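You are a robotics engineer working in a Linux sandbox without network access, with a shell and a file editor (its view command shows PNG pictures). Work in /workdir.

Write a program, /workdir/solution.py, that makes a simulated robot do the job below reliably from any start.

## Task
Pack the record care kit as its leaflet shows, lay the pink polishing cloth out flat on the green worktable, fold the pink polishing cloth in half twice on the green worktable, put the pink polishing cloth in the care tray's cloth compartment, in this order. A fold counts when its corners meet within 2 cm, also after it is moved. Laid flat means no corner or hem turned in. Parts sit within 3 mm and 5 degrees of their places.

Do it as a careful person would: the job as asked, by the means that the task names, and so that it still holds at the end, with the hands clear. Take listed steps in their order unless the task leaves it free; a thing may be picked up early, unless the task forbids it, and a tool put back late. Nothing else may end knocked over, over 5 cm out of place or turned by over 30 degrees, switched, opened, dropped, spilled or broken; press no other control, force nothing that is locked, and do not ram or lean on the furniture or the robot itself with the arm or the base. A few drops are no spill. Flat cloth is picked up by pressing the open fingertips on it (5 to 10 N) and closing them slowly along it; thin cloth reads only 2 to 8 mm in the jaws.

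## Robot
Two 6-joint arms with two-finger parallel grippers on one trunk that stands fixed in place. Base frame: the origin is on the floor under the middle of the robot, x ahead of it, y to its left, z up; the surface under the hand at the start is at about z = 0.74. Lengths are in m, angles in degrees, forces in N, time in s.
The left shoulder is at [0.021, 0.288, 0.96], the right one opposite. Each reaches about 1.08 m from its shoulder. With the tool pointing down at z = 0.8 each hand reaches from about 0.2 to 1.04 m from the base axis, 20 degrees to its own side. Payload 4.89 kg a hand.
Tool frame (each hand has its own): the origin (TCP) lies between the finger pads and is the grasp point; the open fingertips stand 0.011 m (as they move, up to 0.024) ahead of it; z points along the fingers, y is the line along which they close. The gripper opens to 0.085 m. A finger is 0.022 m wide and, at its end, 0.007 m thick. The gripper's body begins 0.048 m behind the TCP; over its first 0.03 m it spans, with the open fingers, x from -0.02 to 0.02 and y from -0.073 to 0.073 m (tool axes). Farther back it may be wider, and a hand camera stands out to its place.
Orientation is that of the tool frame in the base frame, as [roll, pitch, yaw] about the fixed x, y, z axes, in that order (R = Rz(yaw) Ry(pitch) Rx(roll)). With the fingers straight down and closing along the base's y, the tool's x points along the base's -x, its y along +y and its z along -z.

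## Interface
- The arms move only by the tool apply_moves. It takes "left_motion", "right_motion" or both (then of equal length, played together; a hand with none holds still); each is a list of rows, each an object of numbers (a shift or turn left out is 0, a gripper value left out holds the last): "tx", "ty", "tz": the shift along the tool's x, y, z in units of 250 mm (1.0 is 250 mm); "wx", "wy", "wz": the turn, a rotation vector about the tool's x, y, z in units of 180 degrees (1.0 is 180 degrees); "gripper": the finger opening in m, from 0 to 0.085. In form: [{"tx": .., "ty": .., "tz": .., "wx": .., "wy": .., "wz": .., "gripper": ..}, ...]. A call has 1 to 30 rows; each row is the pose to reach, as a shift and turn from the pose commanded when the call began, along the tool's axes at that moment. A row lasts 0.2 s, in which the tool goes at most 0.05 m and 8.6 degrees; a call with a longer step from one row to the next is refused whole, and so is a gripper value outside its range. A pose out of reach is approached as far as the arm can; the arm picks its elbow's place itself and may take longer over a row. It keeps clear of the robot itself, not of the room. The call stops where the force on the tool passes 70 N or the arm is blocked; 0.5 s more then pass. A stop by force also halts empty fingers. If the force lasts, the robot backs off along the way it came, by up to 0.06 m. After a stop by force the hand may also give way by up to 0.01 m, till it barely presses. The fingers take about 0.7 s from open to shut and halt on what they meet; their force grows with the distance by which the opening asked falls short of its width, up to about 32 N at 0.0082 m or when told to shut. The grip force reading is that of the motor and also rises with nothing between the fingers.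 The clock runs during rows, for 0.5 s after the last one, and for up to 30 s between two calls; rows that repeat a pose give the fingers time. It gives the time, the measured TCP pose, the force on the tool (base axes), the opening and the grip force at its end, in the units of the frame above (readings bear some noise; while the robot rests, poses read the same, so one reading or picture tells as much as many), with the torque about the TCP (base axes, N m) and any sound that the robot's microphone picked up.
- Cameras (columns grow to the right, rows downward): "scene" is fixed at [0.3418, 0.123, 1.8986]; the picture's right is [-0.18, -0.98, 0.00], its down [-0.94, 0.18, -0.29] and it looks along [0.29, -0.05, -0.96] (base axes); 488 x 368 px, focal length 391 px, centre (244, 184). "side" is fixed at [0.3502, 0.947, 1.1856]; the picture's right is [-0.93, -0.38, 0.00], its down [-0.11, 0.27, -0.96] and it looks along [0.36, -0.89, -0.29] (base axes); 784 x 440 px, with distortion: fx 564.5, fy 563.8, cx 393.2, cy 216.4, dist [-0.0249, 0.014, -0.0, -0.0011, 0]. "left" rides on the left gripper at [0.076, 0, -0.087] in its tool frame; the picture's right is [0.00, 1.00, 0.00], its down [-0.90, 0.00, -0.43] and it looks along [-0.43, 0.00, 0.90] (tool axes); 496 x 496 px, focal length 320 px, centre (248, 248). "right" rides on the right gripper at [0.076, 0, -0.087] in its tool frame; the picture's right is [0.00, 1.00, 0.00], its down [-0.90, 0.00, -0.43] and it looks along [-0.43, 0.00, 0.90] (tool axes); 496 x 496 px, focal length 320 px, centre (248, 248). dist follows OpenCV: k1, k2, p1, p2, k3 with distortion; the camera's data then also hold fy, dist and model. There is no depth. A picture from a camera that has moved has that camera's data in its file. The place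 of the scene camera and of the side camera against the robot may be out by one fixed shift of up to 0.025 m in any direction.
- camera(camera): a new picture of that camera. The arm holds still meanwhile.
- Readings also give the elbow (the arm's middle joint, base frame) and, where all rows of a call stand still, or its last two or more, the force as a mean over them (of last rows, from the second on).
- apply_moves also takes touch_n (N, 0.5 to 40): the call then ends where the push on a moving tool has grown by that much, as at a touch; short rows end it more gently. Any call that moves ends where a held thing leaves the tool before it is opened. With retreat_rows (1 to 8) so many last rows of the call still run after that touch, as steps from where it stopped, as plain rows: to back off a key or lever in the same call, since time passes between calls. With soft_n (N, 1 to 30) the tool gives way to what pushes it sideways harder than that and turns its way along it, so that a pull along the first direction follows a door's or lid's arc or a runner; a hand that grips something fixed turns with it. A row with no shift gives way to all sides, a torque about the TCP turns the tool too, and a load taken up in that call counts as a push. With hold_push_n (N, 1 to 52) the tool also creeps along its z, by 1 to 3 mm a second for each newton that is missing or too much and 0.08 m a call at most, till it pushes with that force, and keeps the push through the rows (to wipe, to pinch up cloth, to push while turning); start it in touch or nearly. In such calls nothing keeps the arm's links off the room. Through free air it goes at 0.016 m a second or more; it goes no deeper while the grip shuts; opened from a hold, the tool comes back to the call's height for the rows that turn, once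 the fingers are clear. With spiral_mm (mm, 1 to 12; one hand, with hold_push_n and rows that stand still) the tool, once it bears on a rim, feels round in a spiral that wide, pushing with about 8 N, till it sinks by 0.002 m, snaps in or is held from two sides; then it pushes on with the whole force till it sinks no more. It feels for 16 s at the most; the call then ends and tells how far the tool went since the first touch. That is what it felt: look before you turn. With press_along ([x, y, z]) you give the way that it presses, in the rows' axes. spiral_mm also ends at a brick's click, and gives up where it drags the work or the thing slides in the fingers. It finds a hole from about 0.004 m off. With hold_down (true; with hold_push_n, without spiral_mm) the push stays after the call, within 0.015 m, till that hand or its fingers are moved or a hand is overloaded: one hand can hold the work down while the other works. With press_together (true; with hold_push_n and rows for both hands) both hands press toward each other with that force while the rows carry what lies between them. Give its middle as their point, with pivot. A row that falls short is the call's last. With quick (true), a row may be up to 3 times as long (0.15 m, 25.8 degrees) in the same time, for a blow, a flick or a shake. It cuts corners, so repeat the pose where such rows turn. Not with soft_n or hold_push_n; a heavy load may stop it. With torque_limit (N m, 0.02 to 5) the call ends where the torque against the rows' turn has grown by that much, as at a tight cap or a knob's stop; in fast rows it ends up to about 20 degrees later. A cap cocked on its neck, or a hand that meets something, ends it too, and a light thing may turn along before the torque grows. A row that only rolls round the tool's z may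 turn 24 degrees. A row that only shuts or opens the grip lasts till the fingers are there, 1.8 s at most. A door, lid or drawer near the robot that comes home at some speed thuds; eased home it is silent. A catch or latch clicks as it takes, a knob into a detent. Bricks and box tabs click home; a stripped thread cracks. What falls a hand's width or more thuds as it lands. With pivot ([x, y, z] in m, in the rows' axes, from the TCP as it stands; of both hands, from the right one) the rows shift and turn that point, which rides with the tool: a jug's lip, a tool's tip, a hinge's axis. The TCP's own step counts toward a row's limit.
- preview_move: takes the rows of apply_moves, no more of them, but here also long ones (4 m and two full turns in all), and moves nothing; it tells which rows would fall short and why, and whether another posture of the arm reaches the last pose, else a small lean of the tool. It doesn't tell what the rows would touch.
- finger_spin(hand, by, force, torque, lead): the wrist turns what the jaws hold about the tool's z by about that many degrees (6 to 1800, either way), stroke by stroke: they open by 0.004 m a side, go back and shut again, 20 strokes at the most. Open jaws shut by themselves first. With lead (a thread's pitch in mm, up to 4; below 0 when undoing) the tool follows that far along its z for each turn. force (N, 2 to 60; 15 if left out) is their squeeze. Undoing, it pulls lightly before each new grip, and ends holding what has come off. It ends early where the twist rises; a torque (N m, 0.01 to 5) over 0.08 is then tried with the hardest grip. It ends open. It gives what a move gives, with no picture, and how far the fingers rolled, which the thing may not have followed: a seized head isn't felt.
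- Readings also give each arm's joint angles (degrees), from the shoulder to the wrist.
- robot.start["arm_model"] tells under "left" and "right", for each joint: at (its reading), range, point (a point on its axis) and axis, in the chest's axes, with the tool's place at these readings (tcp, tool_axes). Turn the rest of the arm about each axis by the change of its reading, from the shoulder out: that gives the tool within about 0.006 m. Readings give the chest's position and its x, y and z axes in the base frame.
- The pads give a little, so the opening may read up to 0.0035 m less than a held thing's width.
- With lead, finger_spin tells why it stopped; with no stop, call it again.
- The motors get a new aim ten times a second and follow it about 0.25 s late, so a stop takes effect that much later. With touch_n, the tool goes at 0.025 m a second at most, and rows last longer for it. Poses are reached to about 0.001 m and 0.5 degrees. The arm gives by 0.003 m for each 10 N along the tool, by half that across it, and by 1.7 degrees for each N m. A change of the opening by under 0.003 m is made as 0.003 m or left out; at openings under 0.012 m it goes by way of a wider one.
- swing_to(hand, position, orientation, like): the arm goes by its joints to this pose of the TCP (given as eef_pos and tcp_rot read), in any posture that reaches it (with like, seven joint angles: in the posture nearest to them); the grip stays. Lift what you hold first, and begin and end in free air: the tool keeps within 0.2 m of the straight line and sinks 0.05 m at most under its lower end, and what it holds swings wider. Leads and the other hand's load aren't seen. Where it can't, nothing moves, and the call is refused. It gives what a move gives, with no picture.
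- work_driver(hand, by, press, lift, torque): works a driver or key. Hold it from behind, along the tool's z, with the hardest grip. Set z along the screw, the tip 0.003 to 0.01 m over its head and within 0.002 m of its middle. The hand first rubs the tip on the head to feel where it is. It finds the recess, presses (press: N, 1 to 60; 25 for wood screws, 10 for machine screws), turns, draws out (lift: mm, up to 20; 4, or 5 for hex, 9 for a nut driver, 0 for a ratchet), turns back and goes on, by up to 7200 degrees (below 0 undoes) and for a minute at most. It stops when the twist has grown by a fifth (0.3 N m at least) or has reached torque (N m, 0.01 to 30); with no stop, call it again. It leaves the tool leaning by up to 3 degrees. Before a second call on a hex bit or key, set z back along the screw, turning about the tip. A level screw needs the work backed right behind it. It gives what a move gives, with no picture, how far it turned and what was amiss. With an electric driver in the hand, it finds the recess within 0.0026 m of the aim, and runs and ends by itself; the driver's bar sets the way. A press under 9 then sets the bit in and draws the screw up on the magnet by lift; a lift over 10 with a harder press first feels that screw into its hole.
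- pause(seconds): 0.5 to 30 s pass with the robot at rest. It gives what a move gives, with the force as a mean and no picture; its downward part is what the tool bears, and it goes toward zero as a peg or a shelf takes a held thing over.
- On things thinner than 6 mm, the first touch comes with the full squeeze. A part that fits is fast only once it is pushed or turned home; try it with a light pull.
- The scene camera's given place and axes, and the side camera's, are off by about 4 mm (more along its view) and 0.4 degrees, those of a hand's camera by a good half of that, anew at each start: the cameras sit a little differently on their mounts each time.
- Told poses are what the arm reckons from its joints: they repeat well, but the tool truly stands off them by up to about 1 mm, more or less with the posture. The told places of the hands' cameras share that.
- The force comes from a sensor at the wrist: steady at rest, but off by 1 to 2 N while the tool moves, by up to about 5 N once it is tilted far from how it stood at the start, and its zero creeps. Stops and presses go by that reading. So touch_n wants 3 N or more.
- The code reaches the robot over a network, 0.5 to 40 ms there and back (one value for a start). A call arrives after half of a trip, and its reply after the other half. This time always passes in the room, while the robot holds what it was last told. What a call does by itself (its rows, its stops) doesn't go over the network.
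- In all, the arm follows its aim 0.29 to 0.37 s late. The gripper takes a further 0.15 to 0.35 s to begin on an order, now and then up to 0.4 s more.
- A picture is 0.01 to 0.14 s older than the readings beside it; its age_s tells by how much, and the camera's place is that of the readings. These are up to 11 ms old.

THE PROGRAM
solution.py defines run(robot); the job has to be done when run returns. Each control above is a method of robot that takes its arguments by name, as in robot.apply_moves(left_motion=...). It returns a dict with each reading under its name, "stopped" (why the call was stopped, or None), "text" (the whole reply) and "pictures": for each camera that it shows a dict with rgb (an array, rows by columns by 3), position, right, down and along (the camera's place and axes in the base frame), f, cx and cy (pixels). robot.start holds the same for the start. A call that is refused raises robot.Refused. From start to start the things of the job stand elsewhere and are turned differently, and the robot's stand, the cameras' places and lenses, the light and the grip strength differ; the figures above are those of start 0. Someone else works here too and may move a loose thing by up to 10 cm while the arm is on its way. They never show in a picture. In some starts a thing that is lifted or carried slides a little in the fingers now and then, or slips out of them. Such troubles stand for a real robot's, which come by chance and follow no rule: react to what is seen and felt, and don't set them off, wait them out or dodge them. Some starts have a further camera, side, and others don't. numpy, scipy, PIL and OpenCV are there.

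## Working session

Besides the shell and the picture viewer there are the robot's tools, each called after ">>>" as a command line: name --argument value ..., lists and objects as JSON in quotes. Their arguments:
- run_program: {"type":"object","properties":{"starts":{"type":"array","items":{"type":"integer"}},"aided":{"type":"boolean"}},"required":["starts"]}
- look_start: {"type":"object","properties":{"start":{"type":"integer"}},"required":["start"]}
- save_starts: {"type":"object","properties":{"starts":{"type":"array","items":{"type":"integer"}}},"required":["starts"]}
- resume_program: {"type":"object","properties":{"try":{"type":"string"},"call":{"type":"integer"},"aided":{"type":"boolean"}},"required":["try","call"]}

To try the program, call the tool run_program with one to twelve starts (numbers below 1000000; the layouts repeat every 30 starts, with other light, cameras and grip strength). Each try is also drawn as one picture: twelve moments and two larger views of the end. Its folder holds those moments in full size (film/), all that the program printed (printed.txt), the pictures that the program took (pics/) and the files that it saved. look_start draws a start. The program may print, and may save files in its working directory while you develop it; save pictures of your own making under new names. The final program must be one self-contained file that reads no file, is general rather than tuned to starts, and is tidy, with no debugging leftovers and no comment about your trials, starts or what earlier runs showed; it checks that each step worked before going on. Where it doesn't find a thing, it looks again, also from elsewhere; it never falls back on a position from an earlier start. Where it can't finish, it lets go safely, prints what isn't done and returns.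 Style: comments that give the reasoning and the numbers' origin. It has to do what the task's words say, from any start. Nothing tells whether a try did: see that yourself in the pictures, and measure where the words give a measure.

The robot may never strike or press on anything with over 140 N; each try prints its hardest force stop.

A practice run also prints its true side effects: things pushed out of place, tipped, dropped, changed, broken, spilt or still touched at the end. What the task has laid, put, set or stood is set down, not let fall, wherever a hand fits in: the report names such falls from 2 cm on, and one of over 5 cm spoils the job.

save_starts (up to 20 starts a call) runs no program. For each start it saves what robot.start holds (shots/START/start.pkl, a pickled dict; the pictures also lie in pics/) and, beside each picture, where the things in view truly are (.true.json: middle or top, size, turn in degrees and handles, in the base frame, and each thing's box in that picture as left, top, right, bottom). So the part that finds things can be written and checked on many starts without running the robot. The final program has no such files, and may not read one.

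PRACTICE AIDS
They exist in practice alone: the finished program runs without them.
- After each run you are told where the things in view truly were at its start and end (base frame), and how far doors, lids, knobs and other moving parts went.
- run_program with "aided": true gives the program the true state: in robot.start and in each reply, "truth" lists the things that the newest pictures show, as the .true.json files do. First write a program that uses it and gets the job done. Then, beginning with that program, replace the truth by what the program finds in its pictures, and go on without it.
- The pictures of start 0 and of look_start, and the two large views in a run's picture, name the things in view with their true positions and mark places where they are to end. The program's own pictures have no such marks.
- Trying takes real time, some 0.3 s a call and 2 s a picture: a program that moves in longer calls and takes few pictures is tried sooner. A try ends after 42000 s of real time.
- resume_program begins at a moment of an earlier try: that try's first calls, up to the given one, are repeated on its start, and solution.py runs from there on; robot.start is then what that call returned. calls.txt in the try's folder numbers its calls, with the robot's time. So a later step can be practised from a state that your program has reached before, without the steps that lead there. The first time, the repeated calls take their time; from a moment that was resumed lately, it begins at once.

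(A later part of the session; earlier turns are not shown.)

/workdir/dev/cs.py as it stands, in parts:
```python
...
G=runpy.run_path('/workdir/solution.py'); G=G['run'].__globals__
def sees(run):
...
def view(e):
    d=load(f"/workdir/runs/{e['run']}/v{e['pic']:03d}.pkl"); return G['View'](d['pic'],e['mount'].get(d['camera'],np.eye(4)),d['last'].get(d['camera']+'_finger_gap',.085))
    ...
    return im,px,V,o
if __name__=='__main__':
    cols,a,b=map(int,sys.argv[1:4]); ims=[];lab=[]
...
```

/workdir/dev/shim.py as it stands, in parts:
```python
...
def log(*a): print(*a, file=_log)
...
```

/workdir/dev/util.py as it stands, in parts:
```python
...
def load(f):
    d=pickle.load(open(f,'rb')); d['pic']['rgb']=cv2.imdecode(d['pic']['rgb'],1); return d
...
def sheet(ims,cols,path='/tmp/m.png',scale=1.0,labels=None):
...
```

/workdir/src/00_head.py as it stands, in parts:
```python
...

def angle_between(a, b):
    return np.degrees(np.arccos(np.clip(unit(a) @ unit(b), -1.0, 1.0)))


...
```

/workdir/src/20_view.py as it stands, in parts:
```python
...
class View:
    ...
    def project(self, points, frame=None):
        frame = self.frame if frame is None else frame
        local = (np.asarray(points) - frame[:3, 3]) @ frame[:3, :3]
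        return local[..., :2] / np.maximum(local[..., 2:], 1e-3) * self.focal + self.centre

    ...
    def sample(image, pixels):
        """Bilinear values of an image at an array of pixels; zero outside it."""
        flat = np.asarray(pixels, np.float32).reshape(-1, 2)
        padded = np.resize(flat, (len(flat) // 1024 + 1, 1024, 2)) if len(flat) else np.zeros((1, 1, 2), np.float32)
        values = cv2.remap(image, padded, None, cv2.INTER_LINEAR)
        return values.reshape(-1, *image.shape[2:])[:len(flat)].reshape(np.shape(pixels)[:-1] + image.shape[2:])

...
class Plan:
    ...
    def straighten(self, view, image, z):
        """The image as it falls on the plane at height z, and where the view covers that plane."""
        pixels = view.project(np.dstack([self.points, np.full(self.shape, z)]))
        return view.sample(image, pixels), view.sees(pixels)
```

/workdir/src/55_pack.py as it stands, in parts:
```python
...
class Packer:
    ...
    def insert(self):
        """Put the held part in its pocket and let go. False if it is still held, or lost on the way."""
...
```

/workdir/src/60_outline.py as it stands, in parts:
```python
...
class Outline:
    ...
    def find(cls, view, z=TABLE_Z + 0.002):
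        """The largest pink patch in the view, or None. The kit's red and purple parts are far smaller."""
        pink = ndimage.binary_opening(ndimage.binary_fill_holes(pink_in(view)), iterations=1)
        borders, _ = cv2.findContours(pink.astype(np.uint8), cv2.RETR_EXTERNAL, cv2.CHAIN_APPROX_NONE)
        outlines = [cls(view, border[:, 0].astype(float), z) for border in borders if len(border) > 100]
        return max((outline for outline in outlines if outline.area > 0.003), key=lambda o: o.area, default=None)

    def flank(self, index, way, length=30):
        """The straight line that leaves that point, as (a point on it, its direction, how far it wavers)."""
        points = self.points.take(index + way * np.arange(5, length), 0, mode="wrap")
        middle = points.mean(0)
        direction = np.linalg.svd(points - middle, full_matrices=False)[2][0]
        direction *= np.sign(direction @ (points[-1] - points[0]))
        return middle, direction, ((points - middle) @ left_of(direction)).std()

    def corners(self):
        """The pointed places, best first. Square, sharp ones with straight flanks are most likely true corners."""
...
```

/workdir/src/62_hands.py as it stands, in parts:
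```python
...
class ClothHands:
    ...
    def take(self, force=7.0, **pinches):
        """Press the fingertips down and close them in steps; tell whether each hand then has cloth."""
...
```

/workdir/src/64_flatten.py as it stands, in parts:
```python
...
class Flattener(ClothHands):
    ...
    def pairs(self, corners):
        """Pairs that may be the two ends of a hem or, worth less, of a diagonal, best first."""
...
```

View /tmp/m.png

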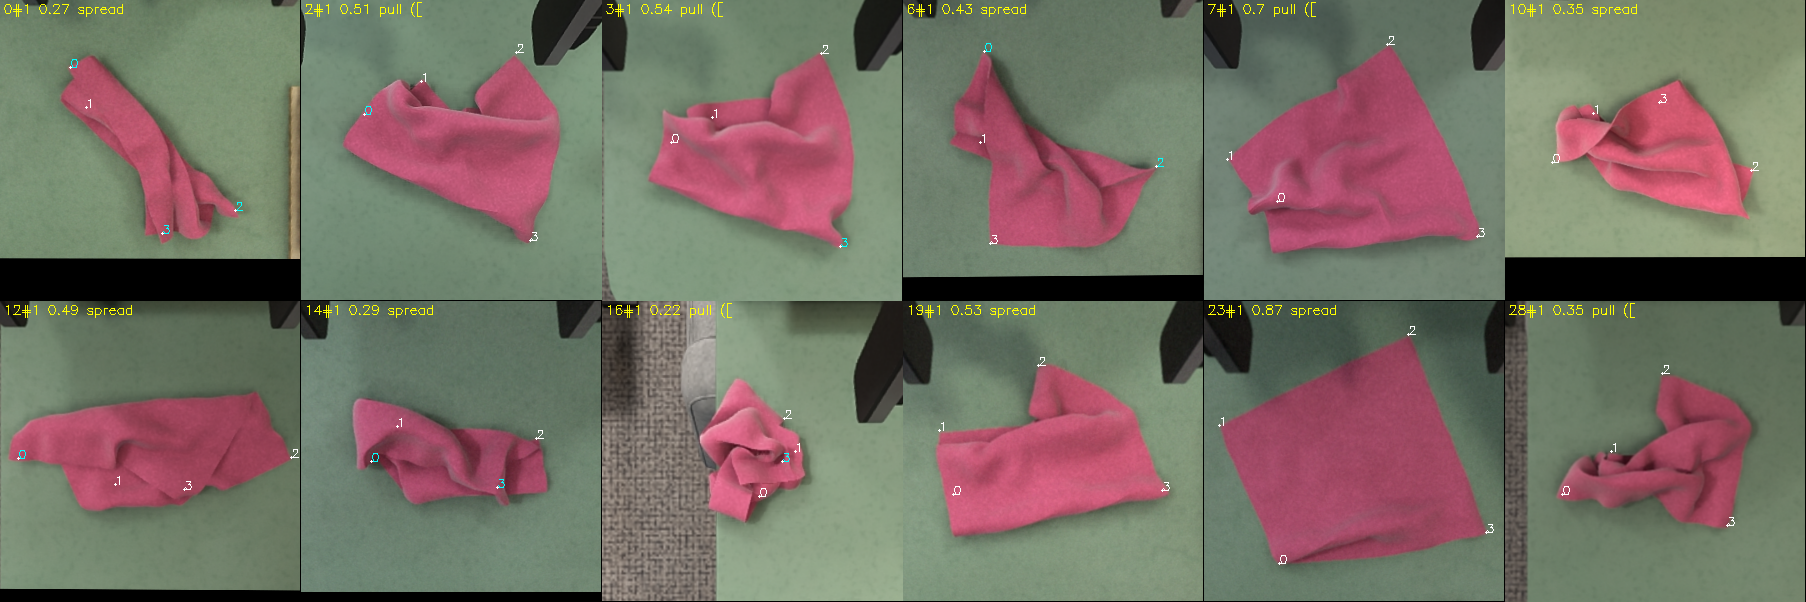

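```bash
cd /workdir/dev; cat > cf.py <<'E'
from cs import *
import pickle
from scipy import ndimage
unit,left_of,dist,angle_between=G['unit'],G['left_of'],G['dist'],G['angle_between']
def feats(V,o):
    back, ahead = (unit(np.roll(o.points, shift, 0) - o.points) for shift in (18, -18))
    bend = np.degrees(np.arctan2((left_of(-back) * ahead).sum(1), (-back * ahead).sum(1)))
    seen = ndimage.minimum_filter1d(o.real, 41, mode="wrap")
    tang=unit(np.roll(o.points,-4,0)-np.roll(o.points,4,0)); inw=left_of(tang)
    offs=np.arange(-30,21)/1000
    P=o.points[:,None]+inw[:,None]*offs[:,None]
    prof=np.log(V.sample(V.smooth,V.project(np.insert(P,2,.741,axis=2)))+10)
    lum=prof.mean(2); sat=prof[...,0]-prof[...,1]
    A=lambda x,a,b:x[:,(offs>=a/1000)&(offs<=b/1000)].mean(1)
    halo=A(lum,-22,-14)-A(lum,-6,-3)
    rim=A(lum,3,5)-A(lum,10,16); rims=A(sat,3,5)-A(sat,10,16)
    out=[]
    for i in np.flatnonzero((bend == ndimage.maximum_filter1d(bend, 31, mode="wrap")) & (bend > 35) & seen):
        (p, a, wa), (q, b, wb) = o.flank(i, -1), o.flank(i, 1)
        angle, ov = angle_between(a, b), -unit(a + b)
        near = o.points.take(i + np.arange(-10, 11), 0, mode="wrap"); tip = near[(near @ ov).argmax()]; blunt=.02
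        if 30 < angle < 150:
            cr = p + a * ((q - p) @ left_of(b)) / (a @ left_of(b)); blunt = dist(cr, tip); tip = cr if blunt < 0.005 else tip
        fl=[(i+w*np.arange(8,32))%len(o.points) for w in (-1,1)]
        f=dict(angle=angle,blunt=blunt,wmax=max(wa,wb),wmin=min(wa,wb))
        for nm,x in (('halo',halo),('rim',rim),('rims',rims)):
            v=[np.median(x[k]) for k in fl]; f[nm+'max']=max(v); f[nm+'min']=min(v); f[nm+'abs']=max(map(abs,v))
        L=[]
        for w,(pp,dd) in ((-1,(p,a)),(1,(q,b))):
            pts=o.points.take(i+w*np.arange(6,120),0,mode='wrap'); bad=abs((pts-pp)@left_of(dd))>0.003
            L.append(bad.argmax()+6 if bad.any() else 120)
        f['lmin']=min(L); f['lmax']=max(L)
        for R in (25,45):
            W=np.array([tip+a*s+b*t for s in np.arange(4,R,2)/1000 for t in np.arange(4,R,2)/1000 if s+t<R/1000+.004])
            c=np.log(V.sample(V.smooth,V.project(np.insert(W,2,.741,axis=1)))+10)
            f['sd%d'%R]=c.mean(1).std(); f['ss%d'%R]=(c[:,0]-c[:,1]).std()
            if R==25:
                pk=G['pink_in'](V); allc=np.log(V.smooth[pk]+10); f['satrel']=(c[:,0]-c[:,1]).mean()-np.percentile(allc[:,0]-allc[:,1],75); f['lumrel']=c.mean()-np.median(allc.mean(1))
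        f['old']=1/(1+((angle - 90) / 18) ** 2 + (blunt / 0.005) ** 2 + ((wa + wb) / 0.0015) ** 2)
        out.append((tip,ov,f))
    return out
if __name__=='__main__':
    D=[]
    for run in sys.argv[1:]:
        last=None
        for k,e in enumerate(sees(run)):
            if last is not None and abs(e['C']-last).max()<.01: continue
            last=e['C']; V=view(e); o=G['Outline'].find(V)
            if o is None or (e['C'][:,2]<-.002).any(): continue
            for tip,ov,f in feats(V,o):
                d=dist(e['C'][:,:2],tip); W=tip+np.array([[(-ov*s+left_of(ov)*t)] for s in [0] for t in [0]])[0]
                P=G['Plan'](tip-.04,tip+.04,.001); im=P.straighten(V,V.rgb,.742)[0][::-1,::-1].clip(0,255).astype('u1')
                D.append(dict(run=run,k=k,d=d.min(),z=e['C'][d.argmin(),2],f=f,im=im))
    pickle.dump(D,open('/tmp/corners.pkl','wb')); print(len(D),sum(x['d']<.012 for x in D))
E
python cf.py 034_start{0,2,3,6,7,10,12,14,16,19,23,28}
cat > cg.py <<'E'
import pickle,numpy as np; from util import *; from scipy import optimize,stats
D=[x for x in pickle.load(open('/tmp/corners.pkl','rb')) if x['d']<.010 or x['d']>.02]; y=np.array([x['d']<.010 for x in D])
F={k:np.array([x['f'][k] for x in D]) for k in D[0]['f']}
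F['obt']=np.maximum(F['angle']-90,0); F['acu']=np.maximum(90-F['angle'],0); F['abs']=abs(F['angle']-90)
for k in ('blunt','wmax','wmin','sd25','sd45','ss25','ss45','lmin','lmax','rimabs','rimsabs','old'): F['log'+k]=np.log(F[k]+np.median(F[k])*.2)
auc=lambda s:(stats.rankdata(s)[y].sum()-y.sum()*(y.sum()+1)/2)/y.sum()/(~y).sum()
print(y.sum(),len(y),{k:round(auc(v),2) for k,v in F.items()})
def fit(ks):
    X=np.column_stack([F[k] for k in ks]); m,s=X.mean(0),X.std(0); X=np.column_stack([(X-m)/s,np.ones(len(X))])
    f=lambda w:np.logaddexp(0,-(2*y-1)*(X@w)).sum()+.5*(w[:-1]**2).sum(); r=optimize.minimize(f,np.zeros(X.shape[1])); return r.fun,X@r.x,r.x[:-1]/s,r.x[-1]-r.x[:-1]/s@m
ks=[]
for _ in range(8):
    k=min((k for k in F if k not in ks and 'old' not in k),key=lambda k:fit(ks+[k])[0]); ks.append(k); l,s,w,b=fit(ks); print(k,round(l,1),round(auc(s),3),'prec@.5',y[s>0].mean().round(2),'rec',(s[y]>0).mean().round(2))
print(dict(zip(ks,w.round(3))),b)
o=np.argsort(-s); fp=[i for i in o if not y[i]][:28]; fn=[i for i in o[::-1] if y[i]][:28]; tp=[i for i in o if y[i]][::6][:14]
sheet([cv2.resize(D[i]['im'],None,fx=1.5,fy=1.5) for i in tp+fp+fn],14,labels=['%s %.1f'%('FT'[int(y[i])],s[i]) for i in tp+fp+fn])
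E
python cg.py
```

```text
710 252
234 642 {'angle': np.float64(0.23), 'blunt': np.float64(0.56), 'wmax': np.float64(0.42), 'wmin': np.float64(0.46), 'halomax': np.float64(0.37), 'halomin': np.float64(0.38), 'haloabs': np.float64(0.37), 'rimmax': np.float64(0.46), 'rimmin': np.float64(0.54), 'rimabs': np.float64(0.4), 'rimsmax': np.float64(0.55), 'rimsmin': np.float64(0.64), 'rimsabs': np.float64(0.35), 'lmin': np.float64(0.63), 'lmax': np.float64(0.57), 'sd25': np.float64(0.37), 'ss25': np.float64(0.33), 'satrel': np.float64(0.66), 'lumrel': np.float64(0.54), 'sd45': np.float64(0.37), 'ss45': np.float64(0.38), 'old': np.float64(0.63), 'obt': np.float64(0.24), 'acu': np.float64(0.71), 'abs': np.float64(0.36), 'logblunt': np.float64(0.56), 'logwmax': np.float64(0.42), 'logwmin': np.float64(0.46), 'logsd25': np.float64(0.37), 'logsd45': np.float64(0.37), 'logss25': np.float64(0.33), 'logss45': np.float64(0.38), 'loglmin': np.float64(0.63), 'loglmax': np.float64(0.57), 'logrimabs': np.float64(0.4), 'logrimsabs': np.float64(0.35), 'logold': np.float64(0.63)}
angle 351.6 0.772 prec@.5 0.63 rec 0.43
logrimsabs 330.6 0.806 prec@.5 0.72 rec 0.62
halomax 320.7 0.818 prec@.5 0.73 rec 0.65
ss25 310.5 0.833 prec@.5 0.73 rec 0.66
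logss25 303.7 0.842 prec@.5 0.74 rec 0.67
rimsabs 299.9 0.846 prec@.5 0.74 rec 0.65
rimmax 297.3 0.85 prec@.5 0.74 rec 0.67
ss45 295.5 0.853 prec@.5 0.72 rec 0.66
{'angle': np.float64(-0.049), 'logrimsabs': np.float64(-1.975), 'halomax': np.float64(-5.361), 'ss25': np.float64(19.963), 'logss25': np.float64(-1.295), 'rimsabs': np.float64(16.324), 'rimmax': np.float64(-3.568), 'ss45': np.float64(3.734)} -6.480381965840001
```

View /tmp/m.png

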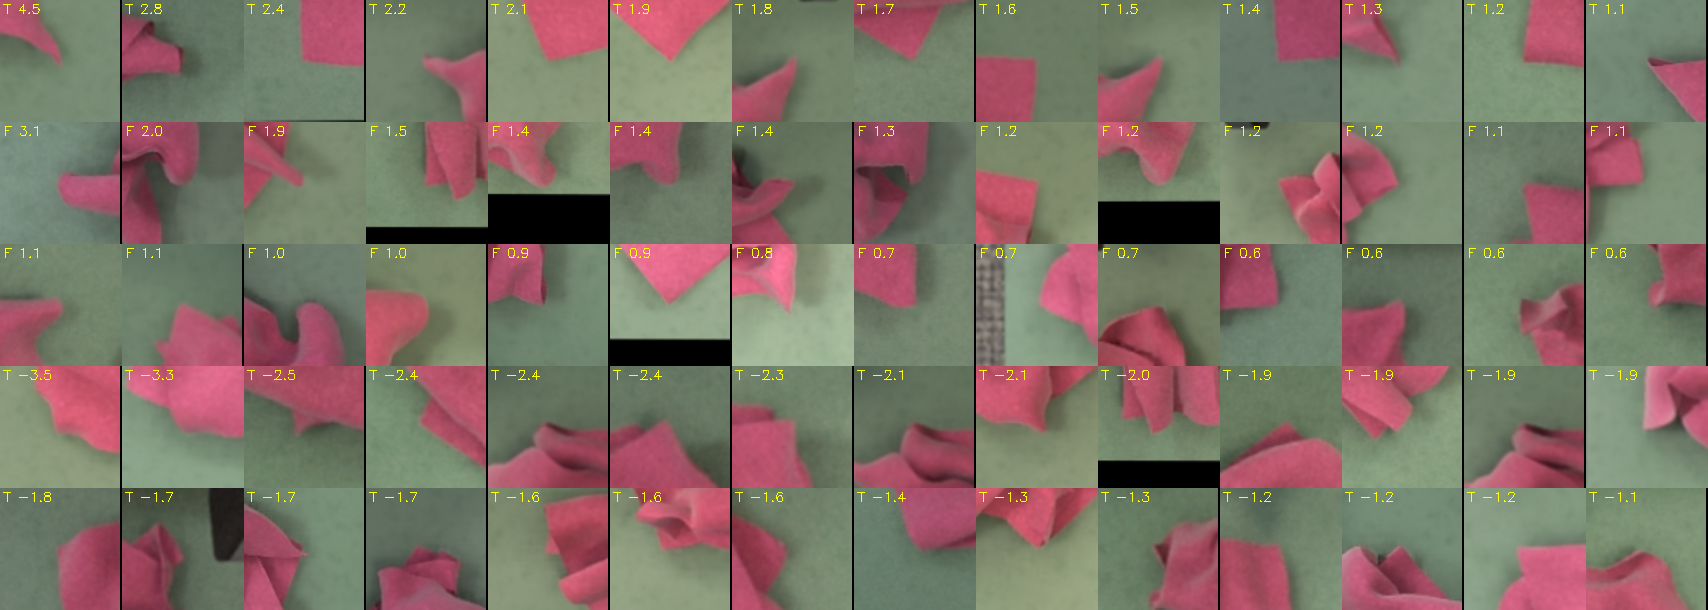

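```bash
cd /workdir/dev; cat > ch.py <<'E'
from cf import *
import itertools; from scipy import optimize,stats
if len(sys.argv)>1:
    S=[]
    for run in sys.argv[1:]:
        last=None
        for k,e in enumerate(sees(run)):
            if last is not None and abs(e['C']-last).max()<.01: continue
            last=e['C']; V=view(e); o=G['Outline'].find(V)
            if o is None or (e['C'][:,2]<-.002).any(): continue
            cs=[]
            for tip,ov,f in feats(V,o):
                d=dist(e['C'][:,:2],tip); cs.append(dict(tip=tip,out=ov,f=f,id=d.argmin(),d=d.min(),i=dist(o.points,tip).argmin()))
            S.append(dict(run=run,k=k,cs=cs,n=len(o.points),area=o.area))
    pickle.dump(S,open('/tmp/pairs.pkl','wb'))
S=pickle.load(open('/tmp/pairs.pkl','rb'))
def fit(X,y):
    m,s=X.mean(0),X.std(0); X=np.column_stack([(X-m)/s,np.ones(len(X))])
    f=lambda w:np.logaddexp(0,-(2*y-1)*(X@w)).sum()+.5*(w[:-1]**2).sum(); r=optimize.minimize(f,np.zeros(X.shape[1])); return r.fun,r.x[:-1]/s,r.x[-1]-r.x[:-1]/s@m
allc=[c for s in S for c in s['cs']]; y=np.array([c['d']<.012 for c in allc])
for name,fx in (('ang',lambda f:[max(f['angle'],60)]),('ang+rim',lambda f:[max(f['angle'],60),np.log(f['rimsabs']+.01)]),('ang+rim+halo',lambda f:[max(f['angle'],60),np.log(f['rimsabs']+.01),f['halomax']]),
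   ('+ss',lambda f:[max(f['angle'],60),np.log(f['rimsabs']+.01),f['halomax'],np.log(f['ss25']+.003)]),
   ('ang+ss+halo',lambda f:[max(f['angle'],60),f['halomax'],np.log(f['ss25']+.003)]),
   ('obt+acu+rim+halo',lambda f:[max(f['angle'],90),np.clip(f['angle'],60,90),np.log(f['rimsabs']+.01),f['halomax']])):
    X=np.array([fx(c['f']) for c in allc]); l,w,b=fit(X,y)
    for c,x in zip(allc,X): c['p']=1/(1+np.exp(-(x@w+b)))
    P=[]
    for si,s in enumerate(S):
        for a,c in itertools.combinations(s['cs'],2):
            ap=dist(a['tip'],c['tip']); path=abs(a['i']-c['i']); path=min(path,s['n']-path)/1000
            if ap<.10: continue
            u=unit(a['tip']-c['tip']); al=[angle_between(a['out'],u),angle_between(c['out'],-u)]
            P.append((si,a['d']<.015 and c['d']<.015 and (a['id']-c['id'])%2==1,np.log(a['p']*c['p']),min(ap,.255),ap>.268,abs(path-.255)<.015,abs(al[0]-45)+abs(al[1]-45),path>.27))
    P=np.array(P,float); print(name,round(l,1),w.round(3),round(b,2))
    has=[si for si in range(len(S)) if P[P[:,0]==si,1].any()]
    for cols in ([2,4],[2,3,4],[2,3,4,5],[2,3,4,6],[2,3,4,5,6,7]):
        l,w,b=fit(P[:,cols],P[:,1]); sc=P[:,cols]@w
        print('    ',cols,round(l,1),w.round(3),'top1',np.mean([P[P[:,0]==si][sc[P[:,0]==si].argmax(),1] for si in has]).round(2),len(has),len(S))
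E
python ch.py 034_start{0,2,3,6,7,10,12,14,16,19,23,28}
```

```text
ang 398.8 [-0.035] 2.9
     [2, 4] 339.7 [ 1.199 -4.324] top1 0.4 72 124
     [2, 3, 4] 339.4 [ 1.176  1.577 -4.388] top1 0.36 72 124
     [2, 3, 4, 5] 333.2 [ 1.117 -1.053 -4.042  0.823] top1 0.4 72 124
     [2, 3, 4, 6] 339.1 [ 1.171  1.323 -4.341 -0.004] top1 0.38 72 124
     [2, 3, 4, 5, 6, 7] 313.1 [ 1.073 11.876 -3.324 -0.326  0.003 -2.477] top1 0.51 72 124
ang+rim 380.3 [-0.036 -0.85 ] 0.65
     [2, 4] 323.1 [ 1.24 -4.4 ] top1 0.6 72 124
     [2, 3, 4] 323.1 [ 1.235  0.352 -4.414] top1 0.58 72 124
     [2, 3, 4, 5] 318.0 [ 1.177 -2.229 -4.081  0.768] top1 0.54 72 124
     [2, 3, 4, 6] 323.1 [ 1.234  0.313 -4.407 -0.001] top1 0.58 72 124
     [2, 3, 4, 5, 6, 7] 299.5 [ 1.133 11.35  -3.425 -0.39   0.006 -2.471] top1 0.64 72 124
ang+rim+halo 369.4 [-0.037 -0.786 -4.7  ] 1.65
     [2, 4] 313.7 [ 1.247 -4.494] top1 0.56 72 124
     [2, 3, 4] 313.7 [ 1.251 -0.287 -4.483] top1 0.54 72 124
     [2, 3, 4, 5] 309.5 [ 1.191 -2.689 -4.167  0.704] top1 0.57 72 124
     [2, 3, 4, 6] 313.7 [ 1.254 -0.232 -4.495  0.001] top1 0.56 72 124
     [2, 3, 4, 5, 6, 7] 291.7 [ 1.159 10.799 -3.539 -0.438  0.008 -2.439] top1 0.68 72 124
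+ss 367.5 [-0.04  -0.962 -5.164  0.297] 2.5
     [2, 4] 312.0 [ 1.259 -4.532] top1 0.57 72 124
     [2, 3, 4] 312.0 [ 1.268 -0.724 -4.504] top1 0.57 72 124
     [2, 3, 4, 5] 307.8 [ 1.209 -3.096 -4.187  0.707] top1 0.56 72 124
     [2, 3, 4, 6] 312.0 [ 1.269 -0.704 -4.509  0.   ] top1 0.57 72 124
     [2, 3, 4, 5, 6, 7] 289.4 [ 1.187 10.689 -3.547 -0.468  0.007 -2.492] top1 0.68 72 124
ang+ss+halo 383.5 [-0.034 -4.928 -0.173] 3.07
     [2, 4] 321.9 [ 1.262 -4.46 ] top1 0.49 72 124
     [2, 3, 4] 321.8 [ 1.254  0.634 -4.485] top1 0.47 72 124
     [2, 3, 4, 5] 317.3 [ 1.191 -1.815 -4.163  0.723] top1 0.43 72 124
     [2, 3, 4, 6] 321.8 [ 1.25   0.528 -4.463 -0.001] top1 0.5 72 124
     [2, 3, 4, 5, 6, 7] 299.5 [ 1.143 10.816 -3.488 -0.371  0.005 -2.378] top1 0.6 72 124
obt+acu+rim+halo 368.0 [-0.03  -0.052 -0.831 -5.04 ] 5.38
     [2, 4] 311.5 [ 1.286 -4.537] top1 0.53 72 124
     [2, 3, 4] 311.5 [ 1.292 -0.408 -4.521] top1 0.51 72 124
     [2, 3, 4, 5] 307.4 [ 1.232 -2.79  -4.205  0.697] top1 0.58 72 124
     [2, 3, 4, 6] 311.5 [ 1.292 -0.397 -4.523  0.   ] top1 0.51 72 124
     [2, 3, 4, 5, 6, 7] 289.8 [ 1.202 10.53  -3.564 -0.44   0.007 -2.43 ] top1 0.69 72 124
```

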